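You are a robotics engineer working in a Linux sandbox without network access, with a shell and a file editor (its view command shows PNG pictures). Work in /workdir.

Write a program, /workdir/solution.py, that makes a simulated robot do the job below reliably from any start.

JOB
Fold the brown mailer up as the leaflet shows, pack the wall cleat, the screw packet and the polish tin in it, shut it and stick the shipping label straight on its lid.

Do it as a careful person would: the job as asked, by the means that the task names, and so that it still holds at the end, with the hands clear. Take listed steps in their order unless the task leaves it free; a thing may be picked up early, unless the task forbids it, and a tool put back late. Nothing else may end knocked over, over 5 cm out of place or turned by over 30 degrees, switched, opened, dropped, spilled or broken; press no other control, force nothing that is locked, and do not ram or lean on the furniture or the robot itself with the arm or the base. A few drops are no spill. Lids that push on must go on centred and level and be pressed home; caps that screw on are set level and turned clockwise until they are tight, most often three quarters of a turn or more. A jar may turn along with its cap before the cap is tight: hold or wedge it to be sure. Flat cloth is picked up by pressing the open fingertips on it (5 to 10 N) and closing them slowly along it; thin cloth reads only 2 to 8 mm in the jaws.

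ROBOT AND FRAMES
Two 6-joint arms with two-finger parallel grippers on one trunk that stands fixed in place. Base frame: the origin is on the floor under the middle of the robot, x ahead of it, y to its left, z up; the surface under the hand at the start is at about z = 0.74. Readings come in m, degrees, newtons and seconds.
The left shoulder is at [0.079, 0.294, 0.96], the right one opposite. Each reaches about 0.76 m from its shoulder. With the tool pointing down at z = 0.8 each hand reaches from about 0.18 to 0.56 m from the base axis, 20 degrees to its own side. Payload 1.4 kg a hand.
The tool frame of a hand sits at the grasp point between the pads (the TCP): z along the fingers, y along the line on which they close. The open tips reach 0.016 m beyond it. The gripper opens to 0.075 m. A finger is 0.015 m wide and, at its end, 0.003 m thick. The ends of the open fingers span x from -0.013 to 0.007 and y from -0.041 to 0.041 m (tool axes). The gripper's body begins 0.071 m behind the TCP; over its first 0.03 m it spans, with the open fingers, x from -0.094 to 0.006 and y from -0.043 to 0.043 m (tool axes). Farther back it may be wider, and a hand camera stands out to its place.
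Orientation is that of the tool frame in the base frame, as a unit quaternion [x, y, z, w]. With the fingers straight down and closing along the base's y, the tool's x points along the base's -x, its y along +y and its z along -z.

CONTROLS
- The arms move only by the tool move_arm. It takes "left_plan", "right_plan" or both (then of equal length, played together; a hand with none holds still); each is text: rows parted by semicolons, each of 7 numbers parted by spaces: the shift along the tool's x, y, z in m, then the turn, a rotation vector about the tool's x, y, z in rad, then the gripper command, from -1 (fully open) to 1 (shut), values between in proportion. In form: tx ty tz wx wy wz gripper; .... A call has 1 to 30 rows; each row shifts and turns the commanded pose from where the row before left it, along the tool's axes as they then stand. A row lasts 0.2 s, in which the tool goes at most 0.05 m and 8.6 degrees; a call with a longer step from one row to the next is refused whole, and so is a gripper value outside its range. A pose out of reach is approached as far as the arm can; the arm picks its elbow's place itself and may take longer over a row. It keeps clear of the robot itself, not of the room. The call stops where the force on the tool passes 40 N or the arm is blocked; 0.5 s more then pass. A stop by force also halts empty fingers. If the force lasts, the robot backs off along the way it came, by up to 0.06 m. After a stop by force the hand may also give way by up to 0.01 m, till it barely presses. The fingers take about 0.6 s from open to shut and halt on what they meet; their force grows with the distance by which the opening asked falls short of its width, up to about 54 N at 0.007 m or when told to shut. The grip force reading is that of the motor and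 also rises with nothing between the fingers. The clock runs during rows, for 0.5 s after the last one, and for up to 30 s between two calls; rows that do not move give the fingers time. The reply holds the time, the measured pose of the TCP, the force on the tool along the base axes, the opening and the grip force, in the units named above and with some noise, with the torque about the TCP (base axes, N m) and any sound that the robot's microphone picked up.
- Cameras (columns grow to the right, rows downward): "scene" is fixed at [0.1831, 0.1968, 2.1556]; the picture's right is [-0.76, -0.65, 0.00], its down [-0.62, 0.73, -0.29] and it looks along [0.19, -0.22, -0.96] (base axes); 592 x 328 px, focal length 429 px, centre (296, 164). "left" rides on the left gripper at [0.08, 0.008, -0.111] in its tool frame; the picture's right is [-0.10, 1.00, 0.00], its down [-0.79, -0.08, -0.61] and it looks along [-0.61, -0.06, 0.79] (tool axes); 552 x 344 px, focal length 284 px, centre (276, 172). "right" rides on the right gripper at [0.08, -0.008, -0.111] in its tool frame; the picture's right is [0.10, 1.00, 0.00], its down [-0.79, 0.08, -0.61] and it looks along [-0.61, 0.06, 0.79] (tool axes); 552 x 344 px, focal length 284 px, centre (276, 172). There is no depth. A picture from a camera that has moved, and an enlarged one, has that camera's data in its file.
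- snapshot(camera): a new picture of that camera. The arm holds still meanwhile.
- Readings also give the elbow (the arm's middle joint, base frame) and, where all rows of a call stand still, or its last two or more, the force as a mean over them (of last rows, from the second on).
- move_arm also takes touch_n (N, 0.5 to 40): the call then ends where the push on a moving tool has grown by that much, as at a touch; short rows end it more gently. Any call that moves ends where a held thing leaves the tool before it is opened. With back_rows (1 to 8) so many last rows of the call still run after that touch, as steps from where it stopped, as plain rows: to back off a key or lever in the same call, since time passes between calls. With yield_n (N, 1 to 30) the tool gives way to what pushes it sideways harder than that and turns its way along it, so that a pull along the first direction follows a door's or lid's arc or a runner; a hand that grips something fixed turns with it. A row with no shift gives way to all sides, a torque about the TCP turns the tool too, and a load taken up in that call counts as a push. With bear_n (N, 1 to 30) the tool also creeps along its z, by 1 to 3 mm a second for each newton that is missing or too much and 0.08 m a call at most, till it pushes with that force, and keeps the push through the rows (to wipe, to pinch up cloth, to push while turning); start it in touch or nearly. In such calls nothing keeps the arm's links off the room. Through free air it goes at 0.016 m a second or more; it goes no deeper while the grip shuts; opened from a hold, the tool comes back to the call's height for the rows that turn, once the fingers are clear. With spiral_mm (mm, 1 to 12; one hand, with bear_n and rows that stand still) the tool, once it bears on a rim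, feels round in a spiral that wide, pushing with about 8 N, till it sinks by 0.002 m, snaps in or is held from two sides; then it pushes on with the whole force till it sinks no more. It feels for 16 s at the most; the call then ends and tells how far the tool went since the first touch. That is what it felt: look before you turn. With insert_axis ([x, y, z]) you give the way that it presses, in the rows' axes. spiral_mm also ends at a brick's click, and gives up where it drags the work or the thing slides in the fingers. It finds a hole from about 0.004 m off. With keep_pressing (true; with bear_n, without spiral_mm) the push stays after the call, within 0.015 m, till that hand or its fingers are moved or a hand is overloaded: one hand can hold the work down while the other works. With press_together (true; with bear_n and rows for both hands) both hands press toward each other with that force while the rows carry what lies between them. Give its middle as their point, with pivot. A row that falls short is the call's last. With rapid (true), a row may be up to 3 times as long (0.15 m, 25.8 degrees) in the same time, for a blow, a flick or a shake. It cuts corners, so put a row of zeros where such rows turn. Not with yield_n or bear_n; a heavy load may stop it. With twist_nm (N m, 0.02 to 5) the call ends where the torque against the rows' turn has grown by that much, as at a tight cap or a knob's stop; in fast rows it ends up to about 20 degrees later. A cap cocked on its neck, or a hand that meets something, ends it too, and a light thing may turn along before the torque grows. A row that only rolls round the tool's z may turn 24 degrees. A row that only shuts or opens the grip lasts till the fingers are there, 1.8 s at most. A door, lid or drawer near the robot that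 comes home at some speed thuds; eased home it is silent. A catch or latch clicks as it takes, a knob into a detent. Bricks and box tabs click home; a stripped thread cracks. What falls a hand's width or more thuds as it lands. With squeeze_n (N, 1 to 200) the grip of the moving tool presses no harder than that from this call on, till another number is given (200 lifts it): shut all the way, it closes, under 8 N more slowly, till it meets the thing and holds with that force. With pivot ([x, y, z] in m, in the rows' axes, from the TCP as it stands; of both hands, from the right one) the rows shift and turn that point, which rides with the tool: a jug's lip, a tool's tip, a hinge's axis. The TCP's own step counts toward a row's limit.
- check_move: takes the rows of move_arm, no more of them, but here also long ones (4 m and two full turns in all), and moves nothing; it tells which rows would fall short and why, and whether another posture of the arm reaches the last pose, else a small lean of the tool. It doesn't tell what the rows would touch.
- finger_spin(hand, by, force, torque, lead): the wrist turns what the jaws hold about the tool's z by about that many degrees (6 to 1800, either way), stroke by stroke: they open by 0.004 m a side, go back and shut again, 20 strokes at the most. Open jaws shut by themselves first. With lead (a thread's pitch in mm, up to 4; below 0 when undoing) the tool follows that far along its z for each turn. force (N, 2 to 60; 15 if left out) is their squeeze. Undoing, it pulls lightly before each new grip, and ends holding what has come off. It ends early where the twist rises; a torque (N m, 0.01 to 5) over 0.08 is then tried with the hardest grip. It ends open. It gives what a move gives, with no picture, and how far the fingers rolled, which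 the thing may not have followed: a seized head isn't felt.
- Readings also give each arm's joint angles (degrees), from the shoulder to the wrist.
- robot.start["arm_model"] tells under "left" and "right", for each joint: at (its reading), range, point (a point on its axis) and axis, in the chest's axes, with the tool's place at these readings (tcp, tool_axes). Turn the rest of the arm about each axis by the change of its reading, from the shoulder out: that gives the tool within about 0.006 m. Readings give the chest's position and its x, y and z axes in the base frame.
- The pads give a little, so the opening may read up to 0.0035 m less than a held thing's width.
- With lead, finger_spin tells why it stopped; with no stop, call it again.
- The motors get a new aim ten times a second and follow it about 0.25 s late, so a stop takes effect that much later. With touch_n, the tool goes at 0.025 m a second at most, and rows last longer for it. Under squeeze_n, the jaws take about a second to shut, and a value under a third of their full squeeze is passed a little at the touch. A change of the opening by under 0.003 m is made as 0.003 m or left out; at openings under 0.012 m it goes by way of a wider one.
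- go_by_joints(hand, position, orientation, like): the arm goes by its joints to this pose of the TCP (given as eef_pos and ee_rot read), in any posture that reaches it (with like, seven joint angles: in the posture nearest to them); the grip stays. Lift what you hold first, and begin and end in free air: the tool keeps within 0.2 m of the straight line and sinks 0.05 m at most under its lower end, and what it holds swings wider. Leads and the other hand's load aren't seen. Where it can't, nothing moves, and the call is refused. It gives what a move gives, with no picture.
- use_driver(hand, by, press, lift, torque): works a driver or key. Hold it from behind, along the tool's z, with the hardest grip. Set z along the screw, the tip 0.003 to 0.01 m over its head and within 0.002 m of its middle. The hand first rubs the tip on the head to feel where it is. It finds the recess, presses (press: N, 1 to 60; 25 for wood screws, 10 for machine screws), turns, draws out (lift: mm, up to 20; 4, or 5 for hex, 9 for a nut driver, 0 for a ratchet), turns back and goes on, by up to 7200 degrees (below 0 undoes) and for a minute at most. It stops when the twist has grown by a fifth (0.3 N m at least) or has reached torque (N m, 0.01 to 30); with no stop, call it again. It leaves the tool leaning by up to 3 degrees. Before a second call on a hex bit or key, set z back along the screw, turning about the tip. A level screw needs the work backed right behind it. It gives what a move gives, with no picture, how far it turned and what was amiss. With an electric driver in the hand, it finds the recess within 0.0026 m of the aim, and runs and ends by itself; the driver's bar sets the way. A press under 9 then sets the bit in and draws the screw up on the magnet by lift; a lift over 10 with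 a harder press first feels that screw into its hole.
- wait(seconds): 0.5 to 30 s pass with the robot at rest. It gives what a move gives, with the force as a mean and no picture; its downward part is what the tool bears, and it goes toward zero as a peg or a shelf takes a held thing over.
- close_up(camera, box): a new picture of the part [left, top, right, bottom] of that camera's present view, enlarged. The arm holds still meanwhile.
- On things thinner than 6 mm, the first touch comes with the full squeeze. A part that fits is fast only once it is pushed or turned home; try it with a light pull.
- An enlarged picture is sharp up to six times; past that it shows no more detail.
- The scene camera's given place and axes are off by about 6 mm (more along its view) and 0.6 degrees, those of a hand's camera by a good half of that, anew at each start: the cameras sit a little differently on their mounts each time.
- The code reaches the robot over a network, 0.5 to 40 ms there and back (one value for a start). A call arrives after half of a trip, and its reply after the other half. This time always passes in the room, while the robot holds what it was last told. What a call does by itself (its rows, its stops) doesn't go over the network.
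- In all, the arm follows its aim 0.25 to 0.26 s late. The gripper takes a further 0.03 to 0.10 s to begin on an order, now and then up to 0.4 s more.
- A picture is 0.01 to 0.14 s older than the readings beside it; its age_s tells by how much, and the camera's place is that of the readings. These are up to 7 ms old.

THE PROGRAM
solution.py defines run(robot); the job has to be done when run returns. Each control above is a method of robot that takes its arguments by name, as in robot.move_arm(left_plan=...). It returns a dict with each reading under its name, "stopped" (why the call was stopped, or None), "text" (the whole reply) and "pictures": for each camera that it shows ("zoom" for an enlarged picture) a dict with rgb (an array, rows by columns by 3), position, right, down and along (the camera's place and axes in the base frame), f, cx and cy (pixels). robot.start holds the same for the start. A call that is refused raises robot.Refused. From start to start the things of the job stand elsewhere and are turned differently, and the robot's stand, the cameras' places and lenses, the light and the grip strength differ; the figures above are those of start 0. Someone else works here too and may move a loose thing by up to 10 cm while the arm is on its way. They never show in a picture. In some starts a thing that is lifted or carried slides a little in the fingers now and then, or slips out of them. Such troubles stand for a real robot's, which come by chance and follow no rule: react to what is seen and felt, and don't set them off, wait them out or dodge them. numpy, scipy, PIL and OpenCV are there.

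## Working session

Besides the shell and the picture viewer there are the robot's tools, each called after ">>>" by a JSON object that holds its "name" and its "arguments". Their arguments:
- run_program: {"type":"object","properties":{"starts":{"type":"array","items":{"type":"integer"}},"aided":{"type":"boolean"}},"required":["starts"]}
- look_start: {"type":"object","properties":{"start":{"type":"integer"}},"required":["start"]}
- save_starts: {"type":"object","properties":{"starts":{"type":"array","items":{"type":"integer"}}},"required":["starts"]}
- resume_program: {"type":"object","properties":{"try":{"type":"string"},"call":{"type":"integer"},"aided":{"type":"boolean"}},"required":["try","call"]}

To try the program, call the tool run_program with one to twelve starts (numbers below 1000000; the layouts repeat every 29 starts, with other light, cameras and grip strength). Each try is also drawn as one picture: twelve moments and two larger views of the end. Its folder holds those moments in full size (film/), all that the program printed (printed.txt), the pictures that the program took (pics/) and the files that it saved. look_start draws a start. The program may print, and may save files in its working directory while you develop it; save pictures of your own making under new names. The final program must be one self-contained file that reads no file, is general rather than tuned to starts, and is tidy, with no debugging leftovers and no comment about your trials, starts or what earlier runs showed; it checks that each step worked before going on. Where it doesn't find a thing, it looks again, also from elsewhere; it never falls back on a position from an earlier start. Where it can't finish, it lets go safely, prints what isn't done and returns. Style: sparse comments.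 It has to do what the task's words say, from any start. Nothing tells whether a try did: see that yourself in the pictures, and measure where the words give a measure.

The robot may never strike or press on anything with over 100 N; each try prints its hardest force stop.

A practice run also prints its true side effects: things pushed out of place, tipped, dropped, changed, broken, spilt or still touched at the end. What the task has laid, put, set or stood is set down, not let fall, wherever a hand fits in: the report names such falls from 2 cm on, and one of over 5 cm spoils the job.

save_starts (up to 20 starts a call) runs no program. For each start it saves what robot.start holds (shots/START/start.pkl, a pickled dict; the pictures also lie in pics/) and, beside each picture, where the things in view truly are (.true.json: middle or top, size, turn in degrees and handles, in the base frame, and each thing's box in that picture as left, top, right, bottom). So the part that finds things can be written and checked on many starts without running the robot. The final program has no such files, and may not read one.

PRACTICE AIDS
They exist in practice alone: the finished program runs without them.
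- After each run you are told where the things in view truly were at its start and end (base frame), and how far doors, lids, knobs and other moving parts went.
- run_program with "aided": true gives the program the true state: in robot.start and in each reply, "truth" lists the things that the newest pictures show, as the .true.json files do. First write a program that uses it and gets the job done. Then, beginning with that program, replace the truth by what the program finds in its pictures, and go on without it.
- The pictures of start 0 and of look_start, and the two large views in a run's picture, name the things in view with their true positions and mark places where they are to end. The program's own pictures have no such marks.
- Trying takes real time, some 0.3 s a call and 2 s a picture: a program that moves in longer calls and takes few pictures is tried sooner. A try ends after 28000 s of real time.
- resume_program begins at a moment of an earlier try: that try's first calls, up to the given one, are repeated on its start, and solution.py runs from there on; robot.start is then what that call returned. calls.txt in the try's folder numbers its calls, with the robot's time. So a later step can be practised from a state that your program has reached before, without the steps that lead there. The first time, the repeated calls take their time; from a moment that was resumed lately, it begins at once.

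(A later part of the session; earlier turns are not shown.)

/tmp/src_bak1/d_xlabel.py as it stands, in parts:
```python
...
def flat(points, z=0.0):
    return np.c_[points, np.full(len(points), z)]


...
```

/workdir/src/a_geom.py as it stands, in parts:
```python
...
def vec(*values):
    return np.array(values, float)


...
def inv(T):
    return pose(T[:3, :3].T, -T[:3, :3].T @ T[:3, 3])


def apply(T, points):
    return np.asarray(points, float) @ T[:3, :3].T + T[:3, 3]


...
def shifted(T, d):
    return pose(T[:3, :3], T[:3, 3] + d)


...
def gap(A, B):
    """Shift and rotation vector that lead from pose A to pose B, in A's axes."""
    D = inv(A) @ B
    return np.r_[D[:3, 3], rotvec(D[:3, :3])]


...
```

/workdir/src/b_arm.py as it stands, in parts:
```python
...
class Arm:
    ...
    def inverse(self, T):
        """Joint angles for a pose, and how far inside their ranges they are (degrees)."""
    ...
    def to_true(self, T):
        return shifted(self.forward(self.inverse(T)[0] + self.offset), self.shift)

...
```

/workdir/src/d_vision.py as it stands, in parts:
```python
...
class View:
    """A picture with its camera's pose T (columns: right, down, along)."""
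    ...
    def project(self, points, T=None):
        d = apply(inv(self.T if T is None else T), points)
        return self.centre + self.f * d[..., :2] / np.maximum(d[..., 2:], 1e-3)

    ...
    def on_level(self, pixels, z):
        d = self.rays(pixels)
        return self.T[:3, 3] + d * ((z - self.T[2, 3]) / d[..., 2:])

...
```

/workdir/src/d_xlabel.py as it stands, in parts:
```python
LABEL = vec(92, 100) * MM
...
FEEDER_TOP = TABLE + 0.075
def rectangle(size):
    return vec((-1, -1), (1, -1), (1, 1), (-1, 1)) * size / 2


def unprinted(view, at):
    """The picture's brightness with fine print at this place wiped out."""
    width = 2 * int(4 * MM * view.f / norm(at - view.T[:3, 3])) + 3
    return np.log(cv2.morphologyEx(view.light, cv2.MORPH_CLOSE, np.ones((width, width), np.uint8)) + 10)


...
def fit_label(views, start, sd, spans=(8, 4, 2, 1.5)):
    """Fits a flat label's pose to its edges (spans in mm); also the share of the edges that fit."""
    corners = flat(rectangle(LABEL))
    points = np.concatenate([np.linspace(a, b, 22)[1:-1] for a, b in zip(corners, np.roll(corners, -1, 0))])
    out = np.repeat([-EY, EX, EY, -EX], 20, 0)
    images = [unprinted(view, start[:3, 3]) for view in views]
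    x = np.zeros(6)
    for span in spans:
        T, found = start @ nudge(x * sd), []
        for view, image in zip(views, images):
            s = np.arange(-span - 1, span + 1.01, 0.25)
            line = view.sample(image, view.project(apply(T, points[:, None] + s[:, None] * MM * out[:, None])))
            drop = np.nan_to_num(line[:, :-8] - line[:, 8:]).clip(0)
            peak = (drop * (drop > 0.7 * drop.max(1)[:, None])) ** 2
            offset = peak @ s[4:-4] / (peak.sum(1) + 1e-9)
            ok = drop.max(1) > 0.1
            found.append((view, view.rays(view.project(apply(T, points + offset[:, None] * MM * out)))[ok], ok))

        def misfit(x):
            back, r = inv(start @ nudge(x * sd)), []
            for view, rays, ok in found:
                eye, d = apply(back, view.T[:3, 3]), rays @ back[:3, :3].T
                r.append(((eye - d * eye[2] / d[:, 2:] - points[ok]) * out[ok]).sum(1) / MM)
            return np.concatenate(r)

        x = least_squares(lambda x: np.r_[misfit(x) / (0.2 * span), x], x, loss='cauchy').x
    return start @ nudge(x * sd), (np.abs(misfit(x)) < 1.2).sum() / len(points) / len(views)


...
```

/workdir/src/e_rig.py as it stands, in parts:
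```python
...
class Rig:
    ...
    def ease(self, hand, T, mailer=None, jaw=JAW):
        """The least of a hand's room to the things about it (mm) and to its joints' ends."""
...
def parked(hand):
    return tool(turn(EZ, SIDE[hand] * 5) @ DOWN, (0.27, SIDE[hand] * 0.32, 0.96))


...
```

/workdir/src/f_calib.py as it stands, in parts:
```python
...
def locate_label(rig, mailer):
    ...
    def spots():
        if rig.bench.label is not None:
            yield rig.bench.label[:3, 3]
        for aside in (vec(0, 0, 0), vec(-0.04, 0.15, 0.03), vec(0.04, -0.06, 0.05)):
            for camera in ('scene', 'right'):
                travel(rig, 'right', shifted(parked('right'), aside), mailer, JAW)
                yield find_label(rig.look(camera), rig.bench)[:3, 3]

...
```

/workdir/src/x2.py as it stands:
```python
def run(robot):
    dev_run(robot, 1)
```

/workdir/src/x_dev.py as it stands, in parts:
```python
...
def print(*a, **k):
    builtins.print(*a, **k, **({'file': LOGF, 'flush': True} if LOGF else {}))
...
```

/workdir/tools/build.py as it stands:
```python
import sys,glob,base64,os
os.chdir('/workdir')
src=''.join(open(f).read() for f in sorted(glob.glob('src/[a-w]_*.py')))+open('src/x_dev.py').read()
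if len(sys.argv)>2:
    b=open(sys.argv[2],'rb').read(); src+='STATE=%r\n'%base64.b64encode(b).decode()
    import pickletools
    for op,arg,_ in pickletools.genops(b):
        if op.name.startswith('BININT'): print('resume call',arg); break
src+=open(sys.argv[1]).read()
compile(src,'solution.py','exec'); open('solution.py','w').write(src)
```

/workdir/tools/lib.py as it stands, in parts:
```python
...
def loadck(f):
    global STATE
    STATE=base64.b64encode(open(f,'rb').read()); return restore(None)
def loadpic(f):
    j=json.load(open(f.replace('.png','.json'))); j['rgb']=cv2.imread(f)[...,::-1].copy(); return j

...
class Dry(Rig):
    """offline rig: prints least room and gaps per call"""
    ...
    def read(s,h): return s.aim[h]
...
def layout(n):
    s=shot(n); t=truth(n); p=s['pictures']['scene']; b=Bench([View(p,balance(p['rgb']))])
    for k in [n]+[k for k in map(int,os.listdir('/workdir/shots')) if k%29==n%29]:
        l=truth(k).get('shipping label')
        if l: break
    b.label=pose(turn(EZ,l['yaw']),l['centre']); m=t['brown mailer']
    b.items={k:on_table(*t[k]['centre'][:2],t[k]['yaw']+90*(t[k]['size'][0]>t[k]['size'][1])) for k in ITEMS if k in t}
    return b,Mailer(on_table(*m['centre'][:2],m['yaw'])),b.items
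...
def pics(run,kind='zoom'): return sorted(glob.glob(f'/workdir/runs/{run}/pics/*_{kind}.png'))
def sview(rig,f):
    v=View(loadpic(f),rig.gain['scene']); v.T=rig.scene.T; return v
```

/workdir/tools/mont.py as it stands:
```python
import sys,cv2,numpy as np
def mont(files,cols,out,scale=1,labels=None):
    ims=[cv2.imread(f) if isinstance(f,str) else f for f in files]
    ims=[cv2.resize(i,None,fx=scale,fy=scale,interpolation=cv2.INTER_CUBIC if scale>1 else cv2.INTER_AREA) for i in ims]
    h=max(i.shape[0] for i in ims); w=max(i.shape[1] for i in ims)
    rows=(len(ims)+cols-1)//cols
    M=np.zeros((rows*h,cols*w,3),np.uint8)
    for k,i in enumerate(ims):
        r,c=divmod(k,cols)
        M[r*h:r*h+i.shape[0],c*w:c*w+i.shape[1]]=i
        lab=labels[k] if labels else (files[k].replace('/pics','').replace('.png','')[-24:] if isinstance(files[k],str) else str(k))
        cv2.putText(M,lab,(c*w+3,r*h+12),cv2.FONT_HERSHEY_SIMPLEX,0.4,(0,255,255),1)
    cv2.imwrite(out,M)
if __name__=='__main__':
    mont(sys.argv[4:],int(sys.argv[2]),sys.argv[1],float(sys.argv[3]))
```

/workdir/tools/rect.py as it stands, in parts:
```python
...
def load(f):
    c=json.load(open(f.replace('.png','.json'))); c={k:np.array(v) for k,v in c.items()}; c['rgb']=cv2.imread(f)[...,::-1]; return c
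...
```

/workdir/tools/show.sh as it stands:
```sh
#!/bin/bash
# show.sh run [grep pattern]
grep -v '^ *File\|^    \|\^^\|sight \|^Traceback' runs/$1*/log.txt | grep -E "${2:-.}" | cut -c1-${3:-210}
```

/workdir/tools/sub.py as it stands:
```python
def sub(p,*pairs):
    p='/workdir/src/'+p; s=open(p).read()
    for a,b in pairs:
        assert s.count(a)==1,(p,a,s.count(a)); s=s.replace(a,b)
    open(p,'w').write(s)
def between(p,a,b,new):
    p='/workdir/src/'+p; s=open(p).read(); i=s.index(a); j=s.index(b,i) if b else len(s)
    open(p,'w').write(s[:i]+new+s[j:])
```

```bash
cd /workdir && cat > /tmp/t1.py <<'E'
exec(open('/workdir/tools/lib.py').read())
rig=Dry(); builtins.print(np.degrees(rig.arm['right'].limits).T)
for a in (vec(0, 0, 0), vec(0, 0.15, 0.0), vec(0, 0.2, 0.0),vec(0.08, -0.06, 0.0),vec(0.1,-0.08,0.02)):
    T=shifted(parked('right'),a); builtins.print(a*1000,rig.ease('right',T),np.degrees(rig.arm['right'].inverse(T)[0]))
for a in (vec(0, 0, 0), vec(-0.03, -0.12, 0.06), vec(0.06, 0.06, 0.06), vec(-0.06, 0.02, 0.02),vec(-0.05, 0.02, 0.08)):
    T=shifted(parked('left'),a); builtins.print(a*1000,rig.ease('left',T),np.degrees(rig.arm['left'].inverse(T)[0]))
E
python3 /tmp/t1.py
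```

```text
[[-148.  -88.    2.  -88.    2. -118.]
 [ 173.  118.  175.   88.  178.  118.]]
[0. 0. 0.] 40.08489995595051 [ -5.4  -3.7 109.1  74.6  90.   -0.4]
[  0. 150.   0.] 40.29509432607091 [ 26.4   2.5 103.   74.6  90.   31.4]
[  0. 200.   0.] 38.70426788013344 [34.7  8.  96.9 75.1 90.  39.7]
[ 80. -60.   0.] 33.62382654947911 [-14.1  15.8  87.4  76.8  90.   -9.1]
[100. -80.  20.] 13.754201372642951 [-16.4  21.9  74.7  83.4  90.  -11.4]
[0. 0. 0.] 40.084071769182295 [ -5.3  -3.7 109.1  74.6  90.   -0.3]
[ -30. -120.   60.] -1.3734095060651264 [23.3 -4.9 96.5 88.5 90.  28.3]
[60. 60. 60.] -5.470050718276938 [-14.9  13.1  77.1  89.8  90.   -9.9]
[-60.  20.  20.] 19.909042005717502 [-12.7 -15.9 114.6  81.4  90.   -7.7]
[-50.  20.  80.] -18.3748999986796 [-12.1 -11.2  97.1  94.1  90.   -7.1]
```

```bash
cd /workdir && cat > /tmp/e.py <<'E'
exec(open('tools/sub.py').read())
sub('f_calib.py',('vec(-0.04, 0.15, 0.03), vec(0.04, -0.06, 0.05)','vec(0, 0.19, 0), vec(0.06, -0.06, 0)'),('vec(-0.05, 0.02, 0.08)','vec(-0.05, 0.03, 0)'))
sub('h_pack.py',('vec(-0.03, -0.12, 0.06), vec(0.06, 0.06, 0.06), vec(-0.06, 0.02, 0.02)','vec(-0.01, -0.14, 0.01), vec(0.07, 0.04, 0), vec(-0.06, 0.02, 0)'))
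E
python3 /tmp/e.py; python3 tools/build.py src/x2.py
```

```text
(no output)
```

>>> {"name": "run_program", "arguments": {"starts": [8,9,14,17,23,20], "aided": true}}

```text
start 8: the program ran to its end; ended at 58 s after 46 calls; force stops 0; side effects: none; picture: runs/082_start8/film.png
truly, at the start (base frame, m): brown mailer middle [0.543, 0.027, 0.741], turned 131.0 degrees; wall cleat middle [0.387, 0.327, 0.748], turned 152.0 degrees; brown mailer inside top [0.54, 0.025, 0.743], turned 131.0 degrees; screw packet middle [0.661, 0.216, 0.748], turned -34.0 degrees; polish tin middle [0.506, 0.339, 0.748], turned 169.0 degrees; shipping label middle [0.537, -0.392, 0.815], turned -74.0 degrees; brown mailer right lid wing middle [0.314, -0.014, 0.741], turned to 0.0 degrees (shut 90.0, open 0.0); brown mailer tuck flap middle [0.32, -0.164, 0.741], turned to -0.0 degrees (shut 90.0, open 0.0); brown mailer right inner wall middle [0.403, 0.189, 0.741], turned to 0.0 degrees (shut 90.0, open 0.0); brown mailer lid middle [0.392, -0.102, 0.741], turned to 0.0 degrees (shut 90.0, open 0.0); brown mailer right back ear middle [0.383, 0.061, 0.741], turned to 0.0 degrees (shut 90.0, open 0.0); brown mailer right wall top middle [0.428, 0.16, 0.741], turned to 0.0 degrees (shut 90.0, open 0.0); brown mailer right outer wall middle [0.453, 0.132, 0.741], turned to 0.0 degrees (shut 90.0, open 0.0); brown mailer back wall middle [0.467, -0.038, 0.741], turned to -0.0 degrees (shut 90.0, open 0.0); brown mailer left lid wing middle [0.469, -0.192, 0.741], turned to 0.0 degrees (shut 90.0, open 0.0); brown mailer right front ear middle [0.533, 0.19, 0.741], turned to -0.0 degrees (shut 90.0, open 0.0)
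truly, at the end (base frame, m): brown mailer middle [0.543, 0.027, 0.741], turned 131.0 degrees; wall cleat middle [0.387, 0.327, 0.748], turned 152.0 degrees; brown mailer inside top [0.54, 0.025, 0.743], turned 131.0 degrees; screw packet middle [0.661, 0.216, 0.748], turned -34.0 degrees; polish tin middle [0.506, 0.339, 0.748], turned 169.0 degrees; shipping label middle [0.537, -0.392, 0.815], turned -74.0 degrees; brown mailer tuck flap middle [0.32, -0.164, 0.741], turned to -0.0 degrees (shut 90.0, open 0.0); brown mailer right inner wall middle [0.403, 0.189, 0.741], turned to 0.0 degrees (shut 90.0, open 0.0); brown mailer right wall top middle [0.428, 0.16, 0.741], turned to 0.0 degrees (shut 90.0, open 0.0); brown mailer left lid wing middle [0.469, -0.192, 0.741], turned to 0.0 degrees (shut 90.0, open 0.0); brown mailer lid middle [0.392, -0.102, 0.741], turned to 0.0 degrees (shut 90.0, open 0.0); brown mailer right outer wall middle [0.453, 0.132, 0.741], turned to 0.0 degrees (shut 90.0, open 0.0); label feeder middle [0.569, -0.383, 0.777], turned -74.0 degrees; brown mailer right back ear middle [0.383, 0.061, 0.741], turned to 0.0 degrees (shut 90.0, open 0.0); brown mailer right front ear middle [0.533, 0.19, 0.741], turned to -0.0 degrees (shut 90.0, open 0.0); brown mailer right lid wing middle [0.314, -0.014, 0.741], turned to 0.0 degrees (shut 90.0, open 0.0)
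truly, parts that move: brown mailer right lid wing turns from 90 (shut) to 0 (open) degrees: 0 at the start, 0 to 0 on the way, 0 at the end; brown mailer tuck flap turns from 90 (shut) to 0 (open) degrees: -0 at the start, -0 to -0 on the way, -0 at the end; brown mailer right inner wall turns from 90 (shut) to 0 (open) degrees: 0 at the start, 0 to 0 on the way, 0 at the end; brown mailer lid turns from 90 (shut) to 0 (open) degrees: 0 at the start, 0 to 0 on the way, 0 at the end; brown mailer right back ear turns from 90 (shut) to 0 (open) degrees: 0 at the start, 0 to 0 on the way, 0 at the end; brown mailer right wall top turns from 90 (shut) to 0 (open) degrees: 0 at the start, 0 to 0 on the way, 0 at the end; brown mailer right outer wall turns from 90 (shut) to 0 (open) degrees: 0 at the start, 0 to 0 on the way, 0 at the end; brown mailer back wall turns from 90 (shut) to 0 (open) degrees: -0 at the start, -0 to -0 on the way, -0 at the end
DONE 46

start 9: the program ran to its end; ended at 56 s after 46 calls; force stops 0; side effects: none; picture: runs/082_start9/film.png
truly, at the start (base frame, m): brown mailer middle [0.383, -0.011, 0.741], turned -97.0 degrees; wall cleat middle [0.359, 0.33, 0.748], turned -104.0 degrees; brown mailer inside top [0.387, -0.011, 0.743], turned -97.0 degrees; screw packet middle [0.615, 0.358, 0.748], turned 31.0 degrees; polish tin middle [0.493, 0.355, 0.748], turned -54.0 degrees; shipping label middle [0.331, -0.395, 0.815], turned -73.0 degrees; brown mailer right front ear middle [0.269, -0.127, 0.741], turned to -0.0 degrees (shut 90.0, open 0.0); brown mailer right outer wall middle [0.366, -0.148, 0.741], turned to 0.0 degrees (shut 90.0, open 0.0); brown mailer front wall middle [0.284, 0.001, 0.741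], turned to 0.0 degrees (shut 90.0, open 0.0); brown mailer right wall top middle [0.361, -0.185, 0.741], turned to 0.0 degrees (shut 90.0, open 0.0); brown mailer right inner wall middle [0.357, -0.222, 0.741], turned to 0.0 degrees (shut 90.0, open 0.0); brown mailer right back ear middle [0.465, -0.152, 0.741], turned to 0.0 degrees (shut 90.0, open 0.0); brown mailer back wall middle [0.482, -0.023, 0.741], turned to -0.0 degrees (shut 90.0, open 0.0); brown mailer left front ear middle [0.301, 0.13, 0.741], turned to -0.0 degrees (shut 90.0, open 0.0); brown mailer left outer wall middle [0.4, 0.126, 0.741], turned to 0.0 degrees (shut 90.0, open 0.0); brown mailer right lid wing middle [0.566, -0.153, 0.741], turned to 0.0 degrees (shut 90.0, open 0.0)
truly, at the end (base frame, m): brown mailer middle [0.383, -0.011, 0.741], turned -97.0 degrees; wall cleat middle [0.359, 0.33, 0.748], turned -104.0 degrees; brown mailer inside top [0.387, -0.011, 0.743], turned -97.0 degrees; screw packet middle [0.615, 0.358, 0.748], turned 31.0 degrees; polish tin middle [0.493, 0.355, 0.748], turned -54.0 degrees; shipping label middle [0.331, -0.395, 0.815], turned -73.0 degrees; label feeder middle [0.363, -0.385, 0.777], turned -73.0 degrees; brown mailer right inner wall middle [0.357, -0.222, 0.741], turned to 0.0 degrees (shut 90.0, open 0.0); brown mailer right wall top middle [0.361, -0.185, 0.741], turned to 0.0 degrees (shut 90.0, open 0.0); brown mailer left inner wall middle [0.409, 0.201, 0.741], turned to 0.0 degrees (shut 90.0, open 0.0); brown mailer right front ear middle [0.269, -0.127, 0.741], turned to -0.0 degrees (shut 90.0, open 0.0); brown mailer left front ear middle [0.301, 0.13, 0.741], turned to -0.0 degrees (shut 90.0, open 0.0); brown mailer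 right outer wall middle [0.366, -0.148, 0.741], turned to 0.0 degrees (shut 90.0, open 0.0); brown mailer left wall top middle [0.404, 0.164, 0.741], turned to 0.0 degrees (shut 90.0, open 0.0); brown mailer left outer wall middle [0.4, 0.126, 0.741], turned to 0.0 degrees (shut 90.0, open 0.0); brown mailer right back ear middle [0.465, -0.152, 0.741], turned to 0.0 degrees (shut 90.0, open 0.0)
truly, parts that move: brown mailer right front ear turns from 90 (shut) to 0 (open) degrees: -0 at the start, -0 to -0 on the way, -0 at the end; brown mailer right outer wall turns from 90 (shut) to 0 (open) degrees: 0 at the start, 0 to 0 on the way, 0 at the end; brown mailer front wall turns from 90 (shut) to 0 (open) degrees: 0 at the start, 0 to 0 on the way, 0 at the end; brown mailer right wall top turns from 90 (shut) to 0 (open) degrees: 0 at the start, 0 to 0 on the way, 0 at the end; brown mailer right inner wall turns from 90 (shut) to 0 (open) degrees: 0 at the start, 0 to 0 on the way, 0 at the end; brown mailer right back ear turns from 90 (shut) to 0 (open) degrees: 0 at the start, 0 to 0 on the way, 0 at the end; brown mailer back wall turns from 90 (shut) to 0 (open) degrees: -0 at the start, -0 to -0 on the way, -0 at the end; brown mailer left front ear turns from 90 (shut) to 0 (open) degrees: -0 at the start, -0 to -0 on the way, -0 at the end
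DONE 46

start 14: the program ran to its end; ended at 56 s after 46 calls; force stops 0; side effects: none; picture: runs/082_start14/film.png
truly, at the start (base frame, m): brown mailer middle [0.339, 0.052, 0.741], turned -116.0 degrees; wall cleat middle [0.228, 0.311, 0.748], turned -141.0 degrees; brown mailer inside top [0.343, 0.05, 0.743], turned -116.0 degrees; screw packet middle [0.509, 0.37, 0.748], turned -59.0 degrees; polish tin middle [0.509, 0.192, 0.748], turned -177.0 degrees; shipping label middle [0.248, -0.387, 0.815], turned -108.0 degrees; brown mailer right outer wall middle [0.278, -0.072, 0.741], turned to 0.0 degrees (shut 90.0, open 0.0); brown mailer right wall top middle [0.262, -0.106, 0.741], turned to 0.0 degrees (shut 90.0, open 0.0); brown mailer right front ear middle [0.193, -0.021, 0.741], turned to -0.0 degrees (shut 90.0, open 0.0); brown mailer right inner wall middle [0.245, -0.14, 0.741], turned to 0.0 degrees (shut 90.0, open 0.0); brown mailer left front ear middle [0.308, 0.211, 0.741], turned to -0.0 degrees (shut 90.0, open 0.0); brown mailer right back ear middle [0.371, -0.108, 0.741], turned to 0.0 degrees (shut 90.0, open 0.0); brown mailer front wall middle [0.25, 0.096, 0.741], turned to 0.0 degrees (shut 90.0, open 0.0); brown mailer left outer wall middle [0.4, 0.175, 0.741], turned to 0.0 degrees (shut 90.0, open 0.0); brown mailer left wall top middle [0.417, 0.209, 0.741], turned to 0.0 degrees (shut 90.0, open 0.0); brown mailer left inner wall middle [0.433, 0.243, 0.741], turned to 0.0 degrees (shut 90.0, open 0.0)
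truly, at the end (base frame, m): brown mailer middle [0.339, 0.052, 0.741], turned -116.0 degrees; wall cleat middle [0.228, 0.311, 0.748], turned -141.0 degrees; brown mailer inside top [0.343, 0.05, 0.743], turned -116.0 degrees; screw packet middle [0.509, 0.37, 0.748], turned -59.0 degrees; polish tin middle [0.509, 0.192, 0.748], turned -177.0 degrees; shipping label middle [0.248, -0.387, 0.815], turned -108.0 degrees; label feeder middle [0.28, -0.397, 0.777], turned -108.0 degrees; brown mailer left front ear middle [0.308, 0.211, 0.741], turned to -0.0 degrees (shut 90.0, open 0.0); brown mailer left inner wall middle [0.433, 0.243, 0.741], turned to 0.0 degrees (shut 90.0, open 0.0); brown mailer left wall top middle [0.417, 0.209, 0.741], turned to 0.0 degrees (shut 90.0, open 0.0); brown mailer right inner wall middle [0.245, -0.14, 0.741], turned to 0.0 degrees (shut 90.0, open 0.0); brown mailer left outer wall middle [0.4, 0.175, 0.741], turned to 0.0 degrees (shut 90.0, open 0.0); brown mailer right wall top middle [0.262, -0.106, 0.741], turned to 0.0 degrees (shut 90.0, open 0.0); brown mailer front wall middle [0.25, 0.096, 0.741], turned to 0.0 degrees (shut 90.0, open 0.0); brown mailer right back ear middle [0.371, -0.108, 0.741], turned to 0.0 degrees (shut 90.0, open 0.0); brown mailer right outer wall middle [0.278, -0.072, 0.741], turned to 0.0 degrees (shut 90.0, open 0.0)
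truly, parts that move: brown mailer right outer wall turns from 90 (shut) to 0 (open) degrees: 0 at the start, 0 to 0 on the way, 0 at the end; brown mailer right wall top turns from 90 (shut) to 0 (open) degrees: 0 at the start, 0 to 0 on the way, 0 at the end; brown mailer right front ear turns from 90 (shut) to 0 (open) degrees: -0 at the start, -0 to -0 on the way, -0 at the end; brown mailer right inner wall turns from 90 (shut) to 0 (open) degrees: 0 at the start, 0 to 0 on the way, 0 at the end; brown mailer left front ear turns from 90 (shut) to 0 (open) degrees: -0 at the start, -0 to -0 on the way, -0 at the end; brown mailer right back ear turns from 90 (shut) to 0 (open) degrees: 0 at the start, 0 to 0 on the way, 0 at the end; brown mailer front wall turns from 90 (shut) to 0 (open) degrees: 0 at the start, 0 to 0 on the way, 0 at the end; brown mailer left outer wall turns from 90 (shut) to 0 (open) degrees: 0 at the start, 0 to 0 on the way, 0 at the end
DONE 46

start 17: the program ran to its end; ended at 51 s after 42 calls; force stops 0; side effects: none; picture: runs/082_start17/film.png
truly, at the start (base frame, m): brown mailer middle [0.441, -0.206, 0.741], turned -98.0 degrees; wall cleat middle [0.414, 0.129, 0.748], turned 72.0 degrees; brown mailer inside top [0.445, -0.207, 0.743], turned -98.0 degrees; screw packet middle [0.63, -0.005, 0.748], turned -118.0 degrees; polish tin middle [0.658, 0.185, 0.748], turned -47.0 degrees; shipping label middle [0.451, -0.588, 0.815], turned -101.0 degrees; brown mailer right front ear middle [0.325, -0.321, 0.741], turned to -0.0 degrees (shut 90.0, open 0.0); brown mailer right inner wall middle [0.411, -0.417, 0.741], turned to 0.0 degrees (shut 90.0, open 0.0); brown mailer right wall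 top middle [0.416, -0.381, 0.741], turned to 0.0 degrees (shut 90.0, open 0.0); label feeder middle [0.483, -0.594, 0.777], turned -101.0 degrees; brown mailer right outer wall middle [0.421, -0.343, 0.741], turned to 0.0 degrees (shut 90.0, open 0.0); fence lock lever middle [0.69, 0.36, 0.935], turned to -0.0 degrees (shut 0.0, open 75.0); brown mailer front wall middle [0.342, -0.192, 0.741], turned to 0.0 degrees (shut 90.0, open 0.0); brown mailer right back ear middle [0.52, -0.349, 0.741], turned to 0.0 degrees (shut 90.0, open 0.0)
truly, at the end (base frame, m): brown mailer middle [0.441, -0.206, 0.741], turned -98.0 degrees; wall cleat middle [0.414, 0.129, 0.748], turned 72.0 degrees; brown mailer inside top [0.445, -0.207, 0.743], turned -98.0 degrees; screw packet middle [0.63, -0.005, 0.748], turned -118.0 degrees; polish tin middle [0.658, 0.185, 0.748], turned -47.0 degrees; shipping label middle [0.451, -0.588, 0.815], turned -101.0 degrees; brown mailer right front ear middle [0.325, -0.321, 0.741], turned to -0.0 degrees (shut 90.0, open 0.0); brown mailer front wall middle [0.342, -0.192, 0.741], turned to 0.0 degrees (shut 90.0, open 0.0); brown mailer right outer wall middle [0.421, -0.343, 0.741], turned to 0.0 degrees (shut 90.0, open 0.0); brown mailer right wall top middle [0.416, -0.381, 0.741], turned to 0.0 degrees (shut 90.0, open 0.0); brown mailer right inner wall middle [0.411, -0.417, 0.741], turned to 0.0 degrees (shut 90.0, open 0.0); brown mailer right back ear middle [0.52, -0.349, 0.741], turned to 0.0 degrees (shut 90.0, open 0.0); brown mailer left front ear middle [0.362, -0.064, 0.741], turned to -0.0 degrees (shut 90.0, open 0.0); brown mailer back wall middle [0.54, -0.221, 0.741], turned to -0.0 degrees (shut 90.0, open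 0.0); brown mailer left outer wall middle [0.46, -0.07, 0.741], turned to 0.0 degrees (shut 90.0, open 0.0); label feeder middle [0.483, -0.594, 0.777], turned -101.0 degrees
truly, parts that move: brown mailer right front ear turns from 90 (shut) to 0 (open) degrees: -0 at the start, -0 to -0 on the way, -0 at the end; brown mailer right inner wall turns from 90 (shut) to 0 (open) degrees: 0 at the start, 0 to 0 on the way, 0 at the end; brown mailer right wall top turns from 90 (shut) to 0 (open) degrees: 0 at the start, 0 to 0 on the way, 0 at the end; brown mailer right outer wall turns from 90 (shut) to 0 (open) degrees: 0 at the start, 0 to 0 on the way, 0 at the end; fence lock lever turns from 0 (shut) to 75 (open) degrees: -0 at the start, -0 to -0 on the way, -0 at the end; brown mailer front wall turns from 90 (shut) to 0 (open) degrees: 0 at the start, 0 to 0 on the way, 0 at the end; brown mailer right back ear turns from 90 (shut) to 0 (open) degrees: 0 at the start, 0 to 0 on the way, 0 at the end; brown mailer left front ear turns from 90 (shut) to 0 (open) degrees: -0 at the start, -0 to -0 on the way, -0 at the end
DONE 42

start 23: the program ran to its end; ended at 54 s after 46 calls; force stops 0; side effects: none; picture: runs/082_start23/film.png
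truly, at the start (base frame, m): brown mailer middle [0.253, 0.017, 0.741], turned -80.0 degrees; wall cleat middle [0.333, 0.404, 0.748], turned 107.0 degrees; brown mailer inside top [0.257, 0.018, 0.743], turned -80.0 degrees; screw packet middle [0.462, 0.283, 0.748], turned 176.0 degrees; polish tin middle [0.376, 0.279, 0.748], turned 37.0 degrees; shipping label middle [0.263, -0.363, 0.815], turned -118.0 degrees; brown mailer right outer wall middle [0.277, -0.119, 0.741], turned to 0.0 degrees (shut 90.0, open 0.0); brown mailer back wall middle [0.352, 0.035, 0.741], turned to -0.0 degrees (shut 90.0, open 0.0); brown mailer right back ear middle [0.373, -0.093, 0.741], turned to 0.0 degrees (shut 90.0, open 0.0); brown mailer left back ear middle [0.327, 0.162, 0.741], turned to 0.0 degrees (shut 90.0, open 0.0); brown mailer front wall middle [0.155, 0.0, 0.741], turned to 0.0 degrees (shut 90.0, open 0.0); brown mailer right wall top middle [0.284, -0.156, 0.741], turned to 0.0 degrees (shut 90.0, open 0.0); brown mailer right front ear middle [0.179, -0.128, 0.741], turned to -0.0 degrees (shut 90.0, open 0.0); brown mailer left inner wall middle [0.216, 0.227, 0.741], turned to 0.0 degrees (shut 90.0, open 0.0); brown mailer left lid wing middle [0.429, 0.168, 0.741], turned to 0.0 degrees (shut 90.0, open 0.0); brown mailer left wall top middle [0.222, 0.19, 0.741], turned to 0.0 degrees (shut 90.0, open 0.0)
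truly, at the end (base frame, m): brown mailer middle [0.253, 0.017, 0.741], turned -80.0 degrees; wall cleat middle [0.333, 0.404, 0.748], turned 107.0 degrees; brown mailer inside top [0.257, 0.018, 0.743], turned -80.0 degrees; screw packet middle [0.462, 0.283, 0.748], turned 176.0 degrees; polish tin middle [0.376, 0.279, 0.748], turned 37.0 degrees; shipping label middle [0.263, -0.363, 0.815], turned -118.0 degrees; label feeder middle [0.292, -0.378, 0.777], turned -118.0 degrees; brown mailer left inner wall middle [0.216, 0.227, 0.741], turned to 0.0 degrees (shut 90.0, open 0.0); brown mailer right inner wall middle [0.291, -0.193, 0.741], turned to 0.0 degrees (shut 90.0, open 0.0); brown mailer left wall top middle [0.222, 0.19, 0.741], turned to 0.0 degrees (shut 90.0, open 0.0); brown mailer right wall top middle [0.284, -0.156, 0.741], turned to 0.0 degrees (shut 90.0, open 0.0); brown mailer left back ear middle [0.327, 0.162, 0.741], turned to 0.0 degrees (shut 90.0, open 0.0); brown mailer left outer wall middle [0.229, 0.153, 0.741], turned to 0.0 degrees (shut 90.0, open 0.0); brown mailer right outer wall middle [0.277, -0.119, 0.741], turned to 0.0 degrees (shut 90.0, open 0.0); brown mailer right front ear middle [0.179, -0.128, 0.741], turned to -0.0 degrees (shut 90.0, open 0.0); brown mailer left lid wing middle [0.429, 0.168, 0.741], turned to 0.0 degrees (shut 90.0, open 0.0)
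truly, parts that move: brown mailer right outer wall turns from 90 (shut) to 0 (open) degrees: 0 at the start, 0 to 0 on the way, 0 at the end; brown mailer back wall turns from 90 (shut) to 0 (open) degrees: -0 at the start, -0 to -0 on the way, -0 at the end; brown mailer right back ear turns from 90 (shut) to 0 (open) degrees: 0 at the start, 0 to 0 on the way, 0 at the end; brown mailer left back ear turns from 90 (shut) to 0 (open) degrees: 0 at the start, 0 to 0 on the way, 0 at the end; brown mailer front wall turns from 90 (shut) to 0 (open) degrees: 0 at the start, 0 to 0 on the way, 0 at the end; brown mailer right wall top turns from 90 (shut) to 0 (open) degrees: 0 at the start, 0 to 0 on the way, 0 at the end; brown mailer right front ear turns from 90 (shut) to 0 (open) degrees: -0 at the start, -0 to -0 on the way, -0 at the end; brown mailer left inner wall turns from 90 (shut) to 0 (open) degrees: 0 at the start, 0 to 0 on the way, 0 at the end
DONE 46

start 20: the program ran to its end; ended at 57 s after 49 calls; force stops 0; side effects: none; picture: runs/082_start20/film.png
truly, at the start (base frame, m): brown mailer middle [0.321, -0.055, 0.741], turned -95.0 degrees; wall cleat middle [0.297, 0.3, 0.748], turned -31.0 degrees; brown mailer inside top [0.325, -0.056, 0.743], turned -95.0 degrees; screw packet middle [0.604, 0.186, 0.748], turned -148.0 degrees; polish tin middle [0.421, 0.269, 0.748], turned 176.0 degrees; shipping label middle [0.31, -0.445, 0.815], turned -61.0 degrees; brown mailer left inner wall middle [0.339, 0.157, 0.741], turned to 0.0 degrees (shut 90.0, open 0.0); brown mailer left wall top middle [0.336, 0.12, 0.741], turned to 0.0 degrees (shut 90.0, open 0.0); brown mailer left outer wall middle [0.333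, 0.082, 0.741], turned to 0.0 degrees (shut 90.0, open 0.0); brown mailer left back ear middle [0.43, 0.065, 0.741], turned to 0.0 degrees (shut 90.0, open 0.0); brown mailer right outer wall middle [0.309, -0.193, 0.741], turned to 0.0 degrees (shut 90.0, open 0.0); brown mailer back wall middle [0.421, -0.064, 0.741], turned to -0.0 degrees (shut 90.0, open 0.0); brown mailer left front ear middle [0.234, 0.082, 0.741], turned to -0.0 degrees (shut 90.0, open 0.0); brown mailer front wall middle [0.221, -0.047, 0.741], turned to 0.0 degrees (shut 90.0, open 0.0); brown mailer right back ear middle [0.408, -0.193, 0.741], turned to 0.0 degrees (shut 90.0, open 0.0); brown mailer right wall top middle [0.305, -0.231, 0.741], turned to 0.0 degrees (shut 90.0, open 0.0)
truly, at the end (base frame, m): brown mailer middle [0.321, -0.055, 0.741], turned -95.0 degrees; wall cleat middle [0.297, 0.3, 0.748], turned -31.0 degrees; brown mailer inside top [0.325, -0.056, 0.743], turned -95.0 degrees; screw packet middle [0.604, 0.186, 0.748], turned -148.0 degrees; polish tin middle [0.421, 0.269, 0.748], turned 176.0 degrees; shipping label middle [0.31, -0.445, 0.815], turned -61.0 degrees; label feeder middle [0.339, -0.429, 0.777], turned -61.0 degrees; brown mailer right inner wall middle [0.302, -0.268, 0.741], turned to 0.0 degrees (shut 90.0, open 0.0); brown mailer right wall top middle [0.305, -0.231, 0.741], turned to 0.0 degrees (shut 90.0, open 0.0); brown mailer right outer wall middle [0.309, -0.193, 0.741], turned to 0.0 degrees (shut 90.0, open 0.0); brown mailer right front ear middle [0.211, -0.176, 0.741], turned to -0.0 degrees (shut 90.0, open 0.0); brown mailer left inner wall middle [0.339, 0.157, 0.741], turned to 0.0 degrees (shut 90.0, open 0.0); brown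 mailer right back ear middle [0.408, -0.193, 0.741], turned to 0.0 degrees (shut 90.0, open 0.0); brown mailer left wall top middle [0.336, 0.12, 0.741], turned to 0.0 degrees (shut 90.0, open 0.0); brown mailer left front ear middle [0.234, 0.082, 0.741], turned to -0.0 degrees (shut 90.0, open 0.0); brown mailer left outer wall middle [0.333, 0.082, 0.741], turned to 0.0 degrees (shut 90.0, open 0.0)
truly, parts that move: brown mailer left inner wall turns from 90 (shut) to 0 (open) degrees: 0 at the start, 0 to 0 on the way, 0 at the end; brown mailer left wall top turns from 90 (shut) to 0 (open) degrees: 0 at the start, 0 to 0 on the way, 0 at the end; brown mailer left outer wall turns from 90 (shut) to 0 (open) degrees: 0 at the start, 0 to 0 on the way, 0 at the end; brown mailer left back ear turns from 90 (shut) to 0 (open) degrees: 0 at the start, 0 to 0 on the way, 0 at the end; brown mailer right outer wall turns from 90 (shut) to 0 (open) degrees: 0 at the start, 0 to 0 on the way, 0 at the end; brown mailer back wall turns from 90 (shut) to 0 (open) degrees: -0 at the start, -0 to -0 on the way, -0 at the end; brown mailer left front ear turns from 90 (shut) to 0 (open) degrees: -0 at the start, -0 to -0 on the way, -0 at the end; brown mailer front wall turns from 90 (shut) to 0 (open) degrees: 0 at the start, 0 to 0 on the way, 0 at the end
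DONE 49
```

```bash
cd /workdir; for d in runs/082*; do echo $d; grep -h 'calib\|seen\|label\|Trouble\|tight' $d/log.txt | cut -c1-170; done
```

```text
runs/082_start14
[40] seen [339.2  50.7] -116.0 0.95 | (339 52 -116 0) 
[40] calib [7, 8] 0.70 [-0.1  0.   0.3  5.3  0.6  1.6] [-0.4  0.1  0.2  3.9 -0.7 -2.7] [-0.4  0.5  0.3] [0.4 0.2 0. ] [ 1.  -2.3  5.  -7.4  5.7 -2.8]
[45] label 0.99 [ 246. -396.  815.] [ 244.1 -392.2  815.8] -107.9 [ 7.3 15.4] [0.248, -0.387, 0.815]
runs/082_start17
[36] seen [ 440.4 -207.1] -98.3 0.80 | (441 -206 -98 0) 
[36] calib [6, 8] 0.64 [-0.3  0.2  0.1  2.6 -1.5 -3.8] [-0.2 -0.1  0.1  1.1 -0.4 -0.7] [ 0.8  1.1 -0.6] [-0.6 -1.3  0.5] [ 0.5  2.1  3.4 -2.1 -0.6 -1. ]
[41] label 1.00 [ 460. -608.  815.] [ 447.  -592.2  817.5] -101.1 [-7.8  9.2] [0.451, -0.588, 0.815]
runs/082_start20
[40] seen [320.4 -54.1] -95.2 0.87 | (321 -55 -95 0) 
[40] calib [8, 8] 0.73 [-0.1  0.1  0.2  0.9  0.6 -0.6] [ 0.1 -0.1  0.2  0.3  1.  -4. ] [0.2 3.6 0. ] [-0.6 -1.3  0.5] [ 3.7 -8.5  3.5  7.9  5.1  0.7]
[45] label 0.97 [ 321. -411.  815.] [ 306.1 -444.1  817.6] -61.5 [-1.7  3.9] [0.31, -0.445, 0.815]
[48] label 0.97 [ 307.1 -444.8  815. ] [ 305.8 -445.1  816.5] -61.3 [-3.2 -4.2] [0.31, -0.445, 0.815]
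runs/082_start23
[40] seen [253.1  16.9] -79.8 0.71 | (253 17 -80 0) 
[40] calib [8, 8] 0.72 [-0.1 -0.1  0.1  1.1 -0.6  2.9] [-0.1  0.2  0.2  1.4  0.7  0.3] [ 0.6  0.6 -0.2] [-0.3 -0.8  0.3] [-1.3  3.   4.5  8.7 -7.2 -2.8]
[45] label 0.97 [ 266. -357.  815.] [ 258.5 -364.6  816.6] -118.2 [ 6.7 12.6] [0.263, -0.363, 0.815]
runs/082_start8
[40] seen [543.   28.9] 130.7 0.84 | (543 27 131 0) 
[40] calib [8, 8] 0.71 [-0.3  0.2  0.1 -3.4 -0.5 -1.2] [-0.   0.1  0.1 -0.4 -0.4 -2.2] [-0.   2.  -0.3] [ 0.6 -1.4 -0. ] [-3.2  5.5 14.9 -6.6  2.5  6.9]
[45] label 0.97 [ 538. -387.  815.] [ 534.1 -394.9  816.6] -74.6 [-3.   0.1] [0.537, -0.392, 0.815]
runs/082_start9
[40] seen [384.2 -12.3] -97.0 0.78 | (383 -11 -97 0) 
[40] calib [8, 8] 0.67 [ 0.2 -0.   0.   1.5  1.8 -1.4] [ 0.  -0.1  0.1 -0.5  2.  -2.4] [ 0.4  1.9 -0.3] [ 0.  -2.2  0.3] [  3.2   3.1   1.2   5.8 -15.9   2.2]
[45] label 0.99 [ 338. -393.  815.] [ 327.1 -397.5  819.6] -72.7 [1.5 1.5] [0.331, -0.395, 0.815]
```

```bash
cd /workdir && cat > /tmp/e.py <<'E'
exec(open('tools/sub.py').read())
sub('d_xlabel.py',('return np.log(cv2.morphologyEx(view.light, cv2.MORPH_CLOSE, np.ones((width, width), np.uint8)) + 10)','return cv2.morphologyEx(view.light, cv2.MORPH_CLOSE, np.ones((width, width), np.uint8))'),
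('ok = drop.max(1) > 0.1\n','ok = drop.max(1) > 0.1 * np.nan_to_num(line).max(1) + 1\n'))
E
python3 /tmp/e.py; cat > /tmp/t1.py <<'E'
exec(open('/workdir/tools/lib.py').read())
ims=[]
for n in (8,9,14,17,23,20):
    run='082_start%d'%n; rig,st=loadck(f'runs/{run}/ck_1.pkl'); arm=rig.arm['right']
    v=View(loadpic(pics(run,'right')[-1]),rig.gain['right']); v.T=arm.to_true(v.given@inv(arm.camera))@arm.camera@arm.mount
    b,_,_=layout(n); G=b.label
    T,share=fit_label([v],G,vec(0.015, 0.015, 0.002, 0.008, 0.008, 0.15), (20, 12, 6, 3, 2))
    sv=sview(rig,pics(run,'scene')[-1]); S,s2=fit_label([sv],G,vec(0.01,0.01,1e-4,1e-4,1e-4,0.05),(12,8,5,4))
    builtins.print(n,share,gap(G,T)*1000,(v.on_level(v.project(T[:3,3]),FEEDER_TOP)-G[:3,3])*1000,'scene',s2,(S[:2,3]-G[:2,3])*1000)
    im=cv2.resize(np.ascontiguousarray(v.rgb.clip(0,255).astype(np.uint8)[:230,150:400,::-1]),None,fx=2,fy=2,interpolation=cv2.INTER_CUBIC)
    for X,c in ((G,(0,255,0)),(T,(0,0,255))): cv2.polylines(im,[np.round(((v.project(apply(X,flat(rectangle(LABEL))))-(150,0))*2-0.5)*16).astype(np.int32)],True,c,1,cv2.LINE_AA,4)
    ims.append(im)
cv2.imwrite('v/a.png',np.hstack(ims[:3]))
E
python3 /tmp/t1.py
```

```text
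8 1.0 [  2.3  -3.    0.5   1.2  -0.6 -10.2] [-2.  -3.1  0. ] scene 0.6125 [0.1 2.7]
9 0.9875 [ 1.2 -3.8  2.7 -1.4 -1.8  6.6] [-2.2 -2.   0. ] scene 0.6 [2.3 0.1]
14 0.9875 [  6.   -1.8  -0.3  -1.5 -17.1   1.3] [-3.6 -5.2  0. ] scene 0.7 [ 0.9 -0.2]
17 1.0 [  5.2  -2.5   1.6   7.1 -10.2  -3.6] [-2.2 -5.4  0. ] scene 0.35 [-1.2 -0.2]
23 0.9875 [  3.3  -2.8   0.3   1.1 -14.2  -3.1] [-3.9 -1.6  0. ] scene 0.8875 [0.5 1.7]
20 1.0 [-1.2 -3.3  0.6  2.   1.1 -6.3] [-2.9 -0.8  0. ] scene 0.3125 [ -1.9 -16.7]
```

View /workdir/v/a.png

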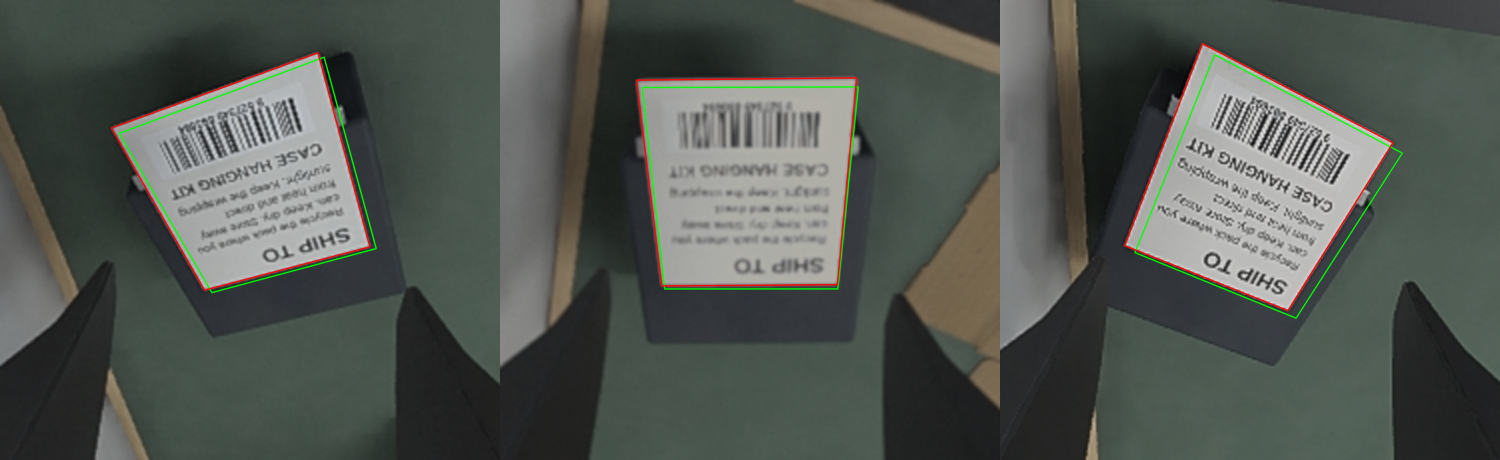

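```bash
cd /workdir && cat runs/080_start3/printed.txt | head; python3 - <<'E'
import pickle
L=pickle.load(open('runs/080_start3/log.pkl','rb'))
print(L[-1][2]['text'][:1500])
E
ls runs/080_start3/pics/*.png | tail -3; python3 tools/mont.py v/a.png 2 1.3 $(ls runs/080_start3/pics/*.png | tail -2); tail -3 runs/080_start3/log.txt; tools/show.sh 079_start5 . | head -40
```

```text
FAILED label 490 Trouble('stopped in row 5 (right hand): the force on the tool passed its limit at 40 N (the readings are from after the stop); the commanded pose is now the measured one')
time_s: 881.8
left_eef_pos: [0.2892, 0.3116, 0.9764]
left_ee_rot: [-0.054, 0.998, -0.01, 0.043]
left_contact_force: [0.2, -0.4, 0.0]
left_mean force: [-0.03, 0.75, -0.84]
left_ft_torque: [0.04, 0.03, 0.02]
left_grip_width: 0.0
left_finger_force: 35.2
left_joint angles: [-4.2, -4.3, 0.0, 108.9, 70.5, 88.8, 2.1]
left_elbow: [0.0598, 0.3, 1.223]
right_eef_pos: [0.3943, -0.4648, 0.8495]
right_ee_rot: [-0.581, 0.715, -0.327, 0.209]
right_contact_force: [1.5, 0.3, 0.1]
right_mean force: [-8.69, 1.62, 9.15]
right_ft_torque: [-0.18, 0.02, -0.05]
right_grip_width: 0.0002
right_finger_force: 51.1
right_joint angles: [-20.1, 6.9, 0.0, 152.6, -25.2, 88.7, -97.6]
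right_elbow: [0.1079, -0.318, 1.2222]
right joints allow a turn about the tool's z of: [220.0, -10.0]
chest position: [0.0002, 0.0001, 0.9601]
chest axes: [[1.0, 0.0, -0.0001], [0.0, 1.0, 0.0], [0.0001, 0.0, 1.0]]
stops so far: 1, the hardest at 40 N
stopped in row 5 (right hand): the force on the tool passed its limit at 40 N (the readings are from after the stop); the commanded pose is now the measured one
runs/080_start3/pics/539_scene.png
runs/080_start3/pics/540_left.png
runs/080_start3/pics/541_right.png
<run_path>.Trouble: stopped in row 5 (right hand): the force on the tool passed its limit at 40 N (the readings are from after the stop); the commanded pose is now the measured one

(390 -11 -89 0) back=91 front=89 Lbe=90 Lfe=90 Linner=99 Lwing=93 Louter=90 Ltop=80 lid=91 Rfe=90 Router=90 Rtop=82
[415] seen [378.    2.4] -89.0 0.64 lid=1 | (380 9 -88 0) Lfe=90 Louter=90 Ltop=80 Rfe=90 Rinner=99 Router=90 Rtop=81
[418]   held r [ 52.4  65.3 219.2] [-0.6 -0.8  0.9] w2.0 
[420]   behind l [141.7  90.9 139.1] [ 4.4  1.2 -0.8] w19.5 
[421]   90 l [111.3  58.2 141.3] [ 6.3  3.7 -0.8] w52.1 
[422]   150 l [ 65.2  51.1 139.4] [-6.4  2.8  0.6] w22.4 
[423]   shut l [ 63.8  59.6 139.7] [-2.5  1.1  0.1] w5.9 
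[425]   free l [161.7  48.6 177.5] [ 0.8 -0.8 -1.7] w56.1 
[430] seen [377.    1.8] -88.6 0.61 Lwing=93 lid=1 tuck=0 | (379 8 -87 0) Lfe=90 Lwing=93 Louter=90 Ltop=80 Rfe=90 Rinner=98 Router=90 Rtop=81
[433]   held l [ 54.4  64.5 217.9] [-2.9  0.9  0.3] w2.0 
[435]   behind r [140.8  91.7 139.1] [-2.6  0.9 -0.3] w20.1 
[436]   90 r [109.   58.5 141. ] [ 6.2 -3.7 -0.1] w51.5 
[437]   150 r [ 62.   53.3 140.2] [-6.  -3.4  0.4] w21.8 
[438]   shut r [ 61.4  61.8 140.7] [-3.5 -1.8  1.2] w6.3 
[440]   free r [160.   49.8 180.2] [-4.7  1.6 -0.1] w55.4 
[445] seen [376.6   1.8] -89.4 0.61 Rwing=93 lid=2 tuck=-0 | (378 8 -88 0) Lfe=90 Linner=99 Lwing=93 Louter=90 Ltop=80 Rfe=90 Rwing=93 Router=90 Rtop=81
[452]   -22 85 2.5 [ 10.7  96.1 204.2] [-51.2 -68.3  44.5] 
[453]   -45 125 3.5 [ 13.4 136.3 168.2] [-50.8 -68.5  45.2] 
[454]   -57 140 4 [ 13.3 152.2 144.6] [-50.5 -68.3  45.5] 
[456]   -3 84 -0.50 [ 12.1  53.3 205.6] [-50.9 -67.5  44.8] 
[463] seen [378.7   1.2] -88.2 0.61 lid=-15 | (379 7 -87 0) Lfe=90 Linner=99 Lwing=93 Louter=90 Ltop=80 Rfe=90 Rwing=93 Router=90 Rtop=81
CK 7 463 t 864.2
[466]    [ -8.1 -70.6  47.7] [-12.    0.3 127.5] [ 0.3  0.7 -0.7] [3.8 0.3 1.1] 
[468]    [ -0.6 -71.2 157. ] [-11.3   0.2 127.3] [ 0.3  0.7 -0.7] [3.8 0.3 1.1] 
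[470]    [ -0.1 -45.8 112.9] [ -9.1   2.1 129.6] [-1.  -1.3 -4.8] [4.8 1.9 2.5] 
[471]    [  0.3 -52.8  91.5] [ -9.5  -9.4 113.9] [-1.  -1.3 -4.8] [4.8 1.9 2.5] 
[472]    [ -0.6 -64.1  81.9] [ -9.7 -17.   97.2] [-1.  -1.3 -4.8] [4.8 1.9 2.5] 
[476]    [ 317.8 -116.9  220.5] [-10.7 -20.9  70.4] [-1.  -1.3 -4.8] [4.8 1.9 2.5] 
[478] seen [376.3   2. ] -87.5 0.52 | (378 8 -86 0) Lfe=90 Linner=99 Lwing=92 Louter=90 Ltop=80 Rfe=90 Rinner=98 Router=90 Rtop=81
CK 8 478 t 913.0
[481] label 0.04 [ 335.6 -385.1] -36.5
[484] label 1.00 [ 325.2 -351.7] -123.1
[485] plan 90 0 45 45 0.00 [376.3   2. ] -87.5
[489] ready [  0.9 -37.   -8.4] [-1.6 -2.8  3.6] 31.0 None
[492] pinched [ -3.9 -28.3  13. ] [-1.2 -2.   1.8] 0.30 None
[498] in hand 0.90 [ 8.2 -4.3 -1.7] [-1.3 -0.1 -0.7]
[498] aim 19.2 [-8.5  2.2  0. ] [0.  0.  0.4]
[501] laid [-12.1 -22.7  13. ] [ 0.  -1.4  3.3] 0.30 None
[505] thumb [17.8 22.7  3.6] [-1.9  4.2 11.4]
[507] left [-12.8 -77.1  41.1] [ 1.  -0.1 -3.2] 8.6 None
[511] press [-32.9  28.1   0.5] [-2.4  2.1 14.9]
```

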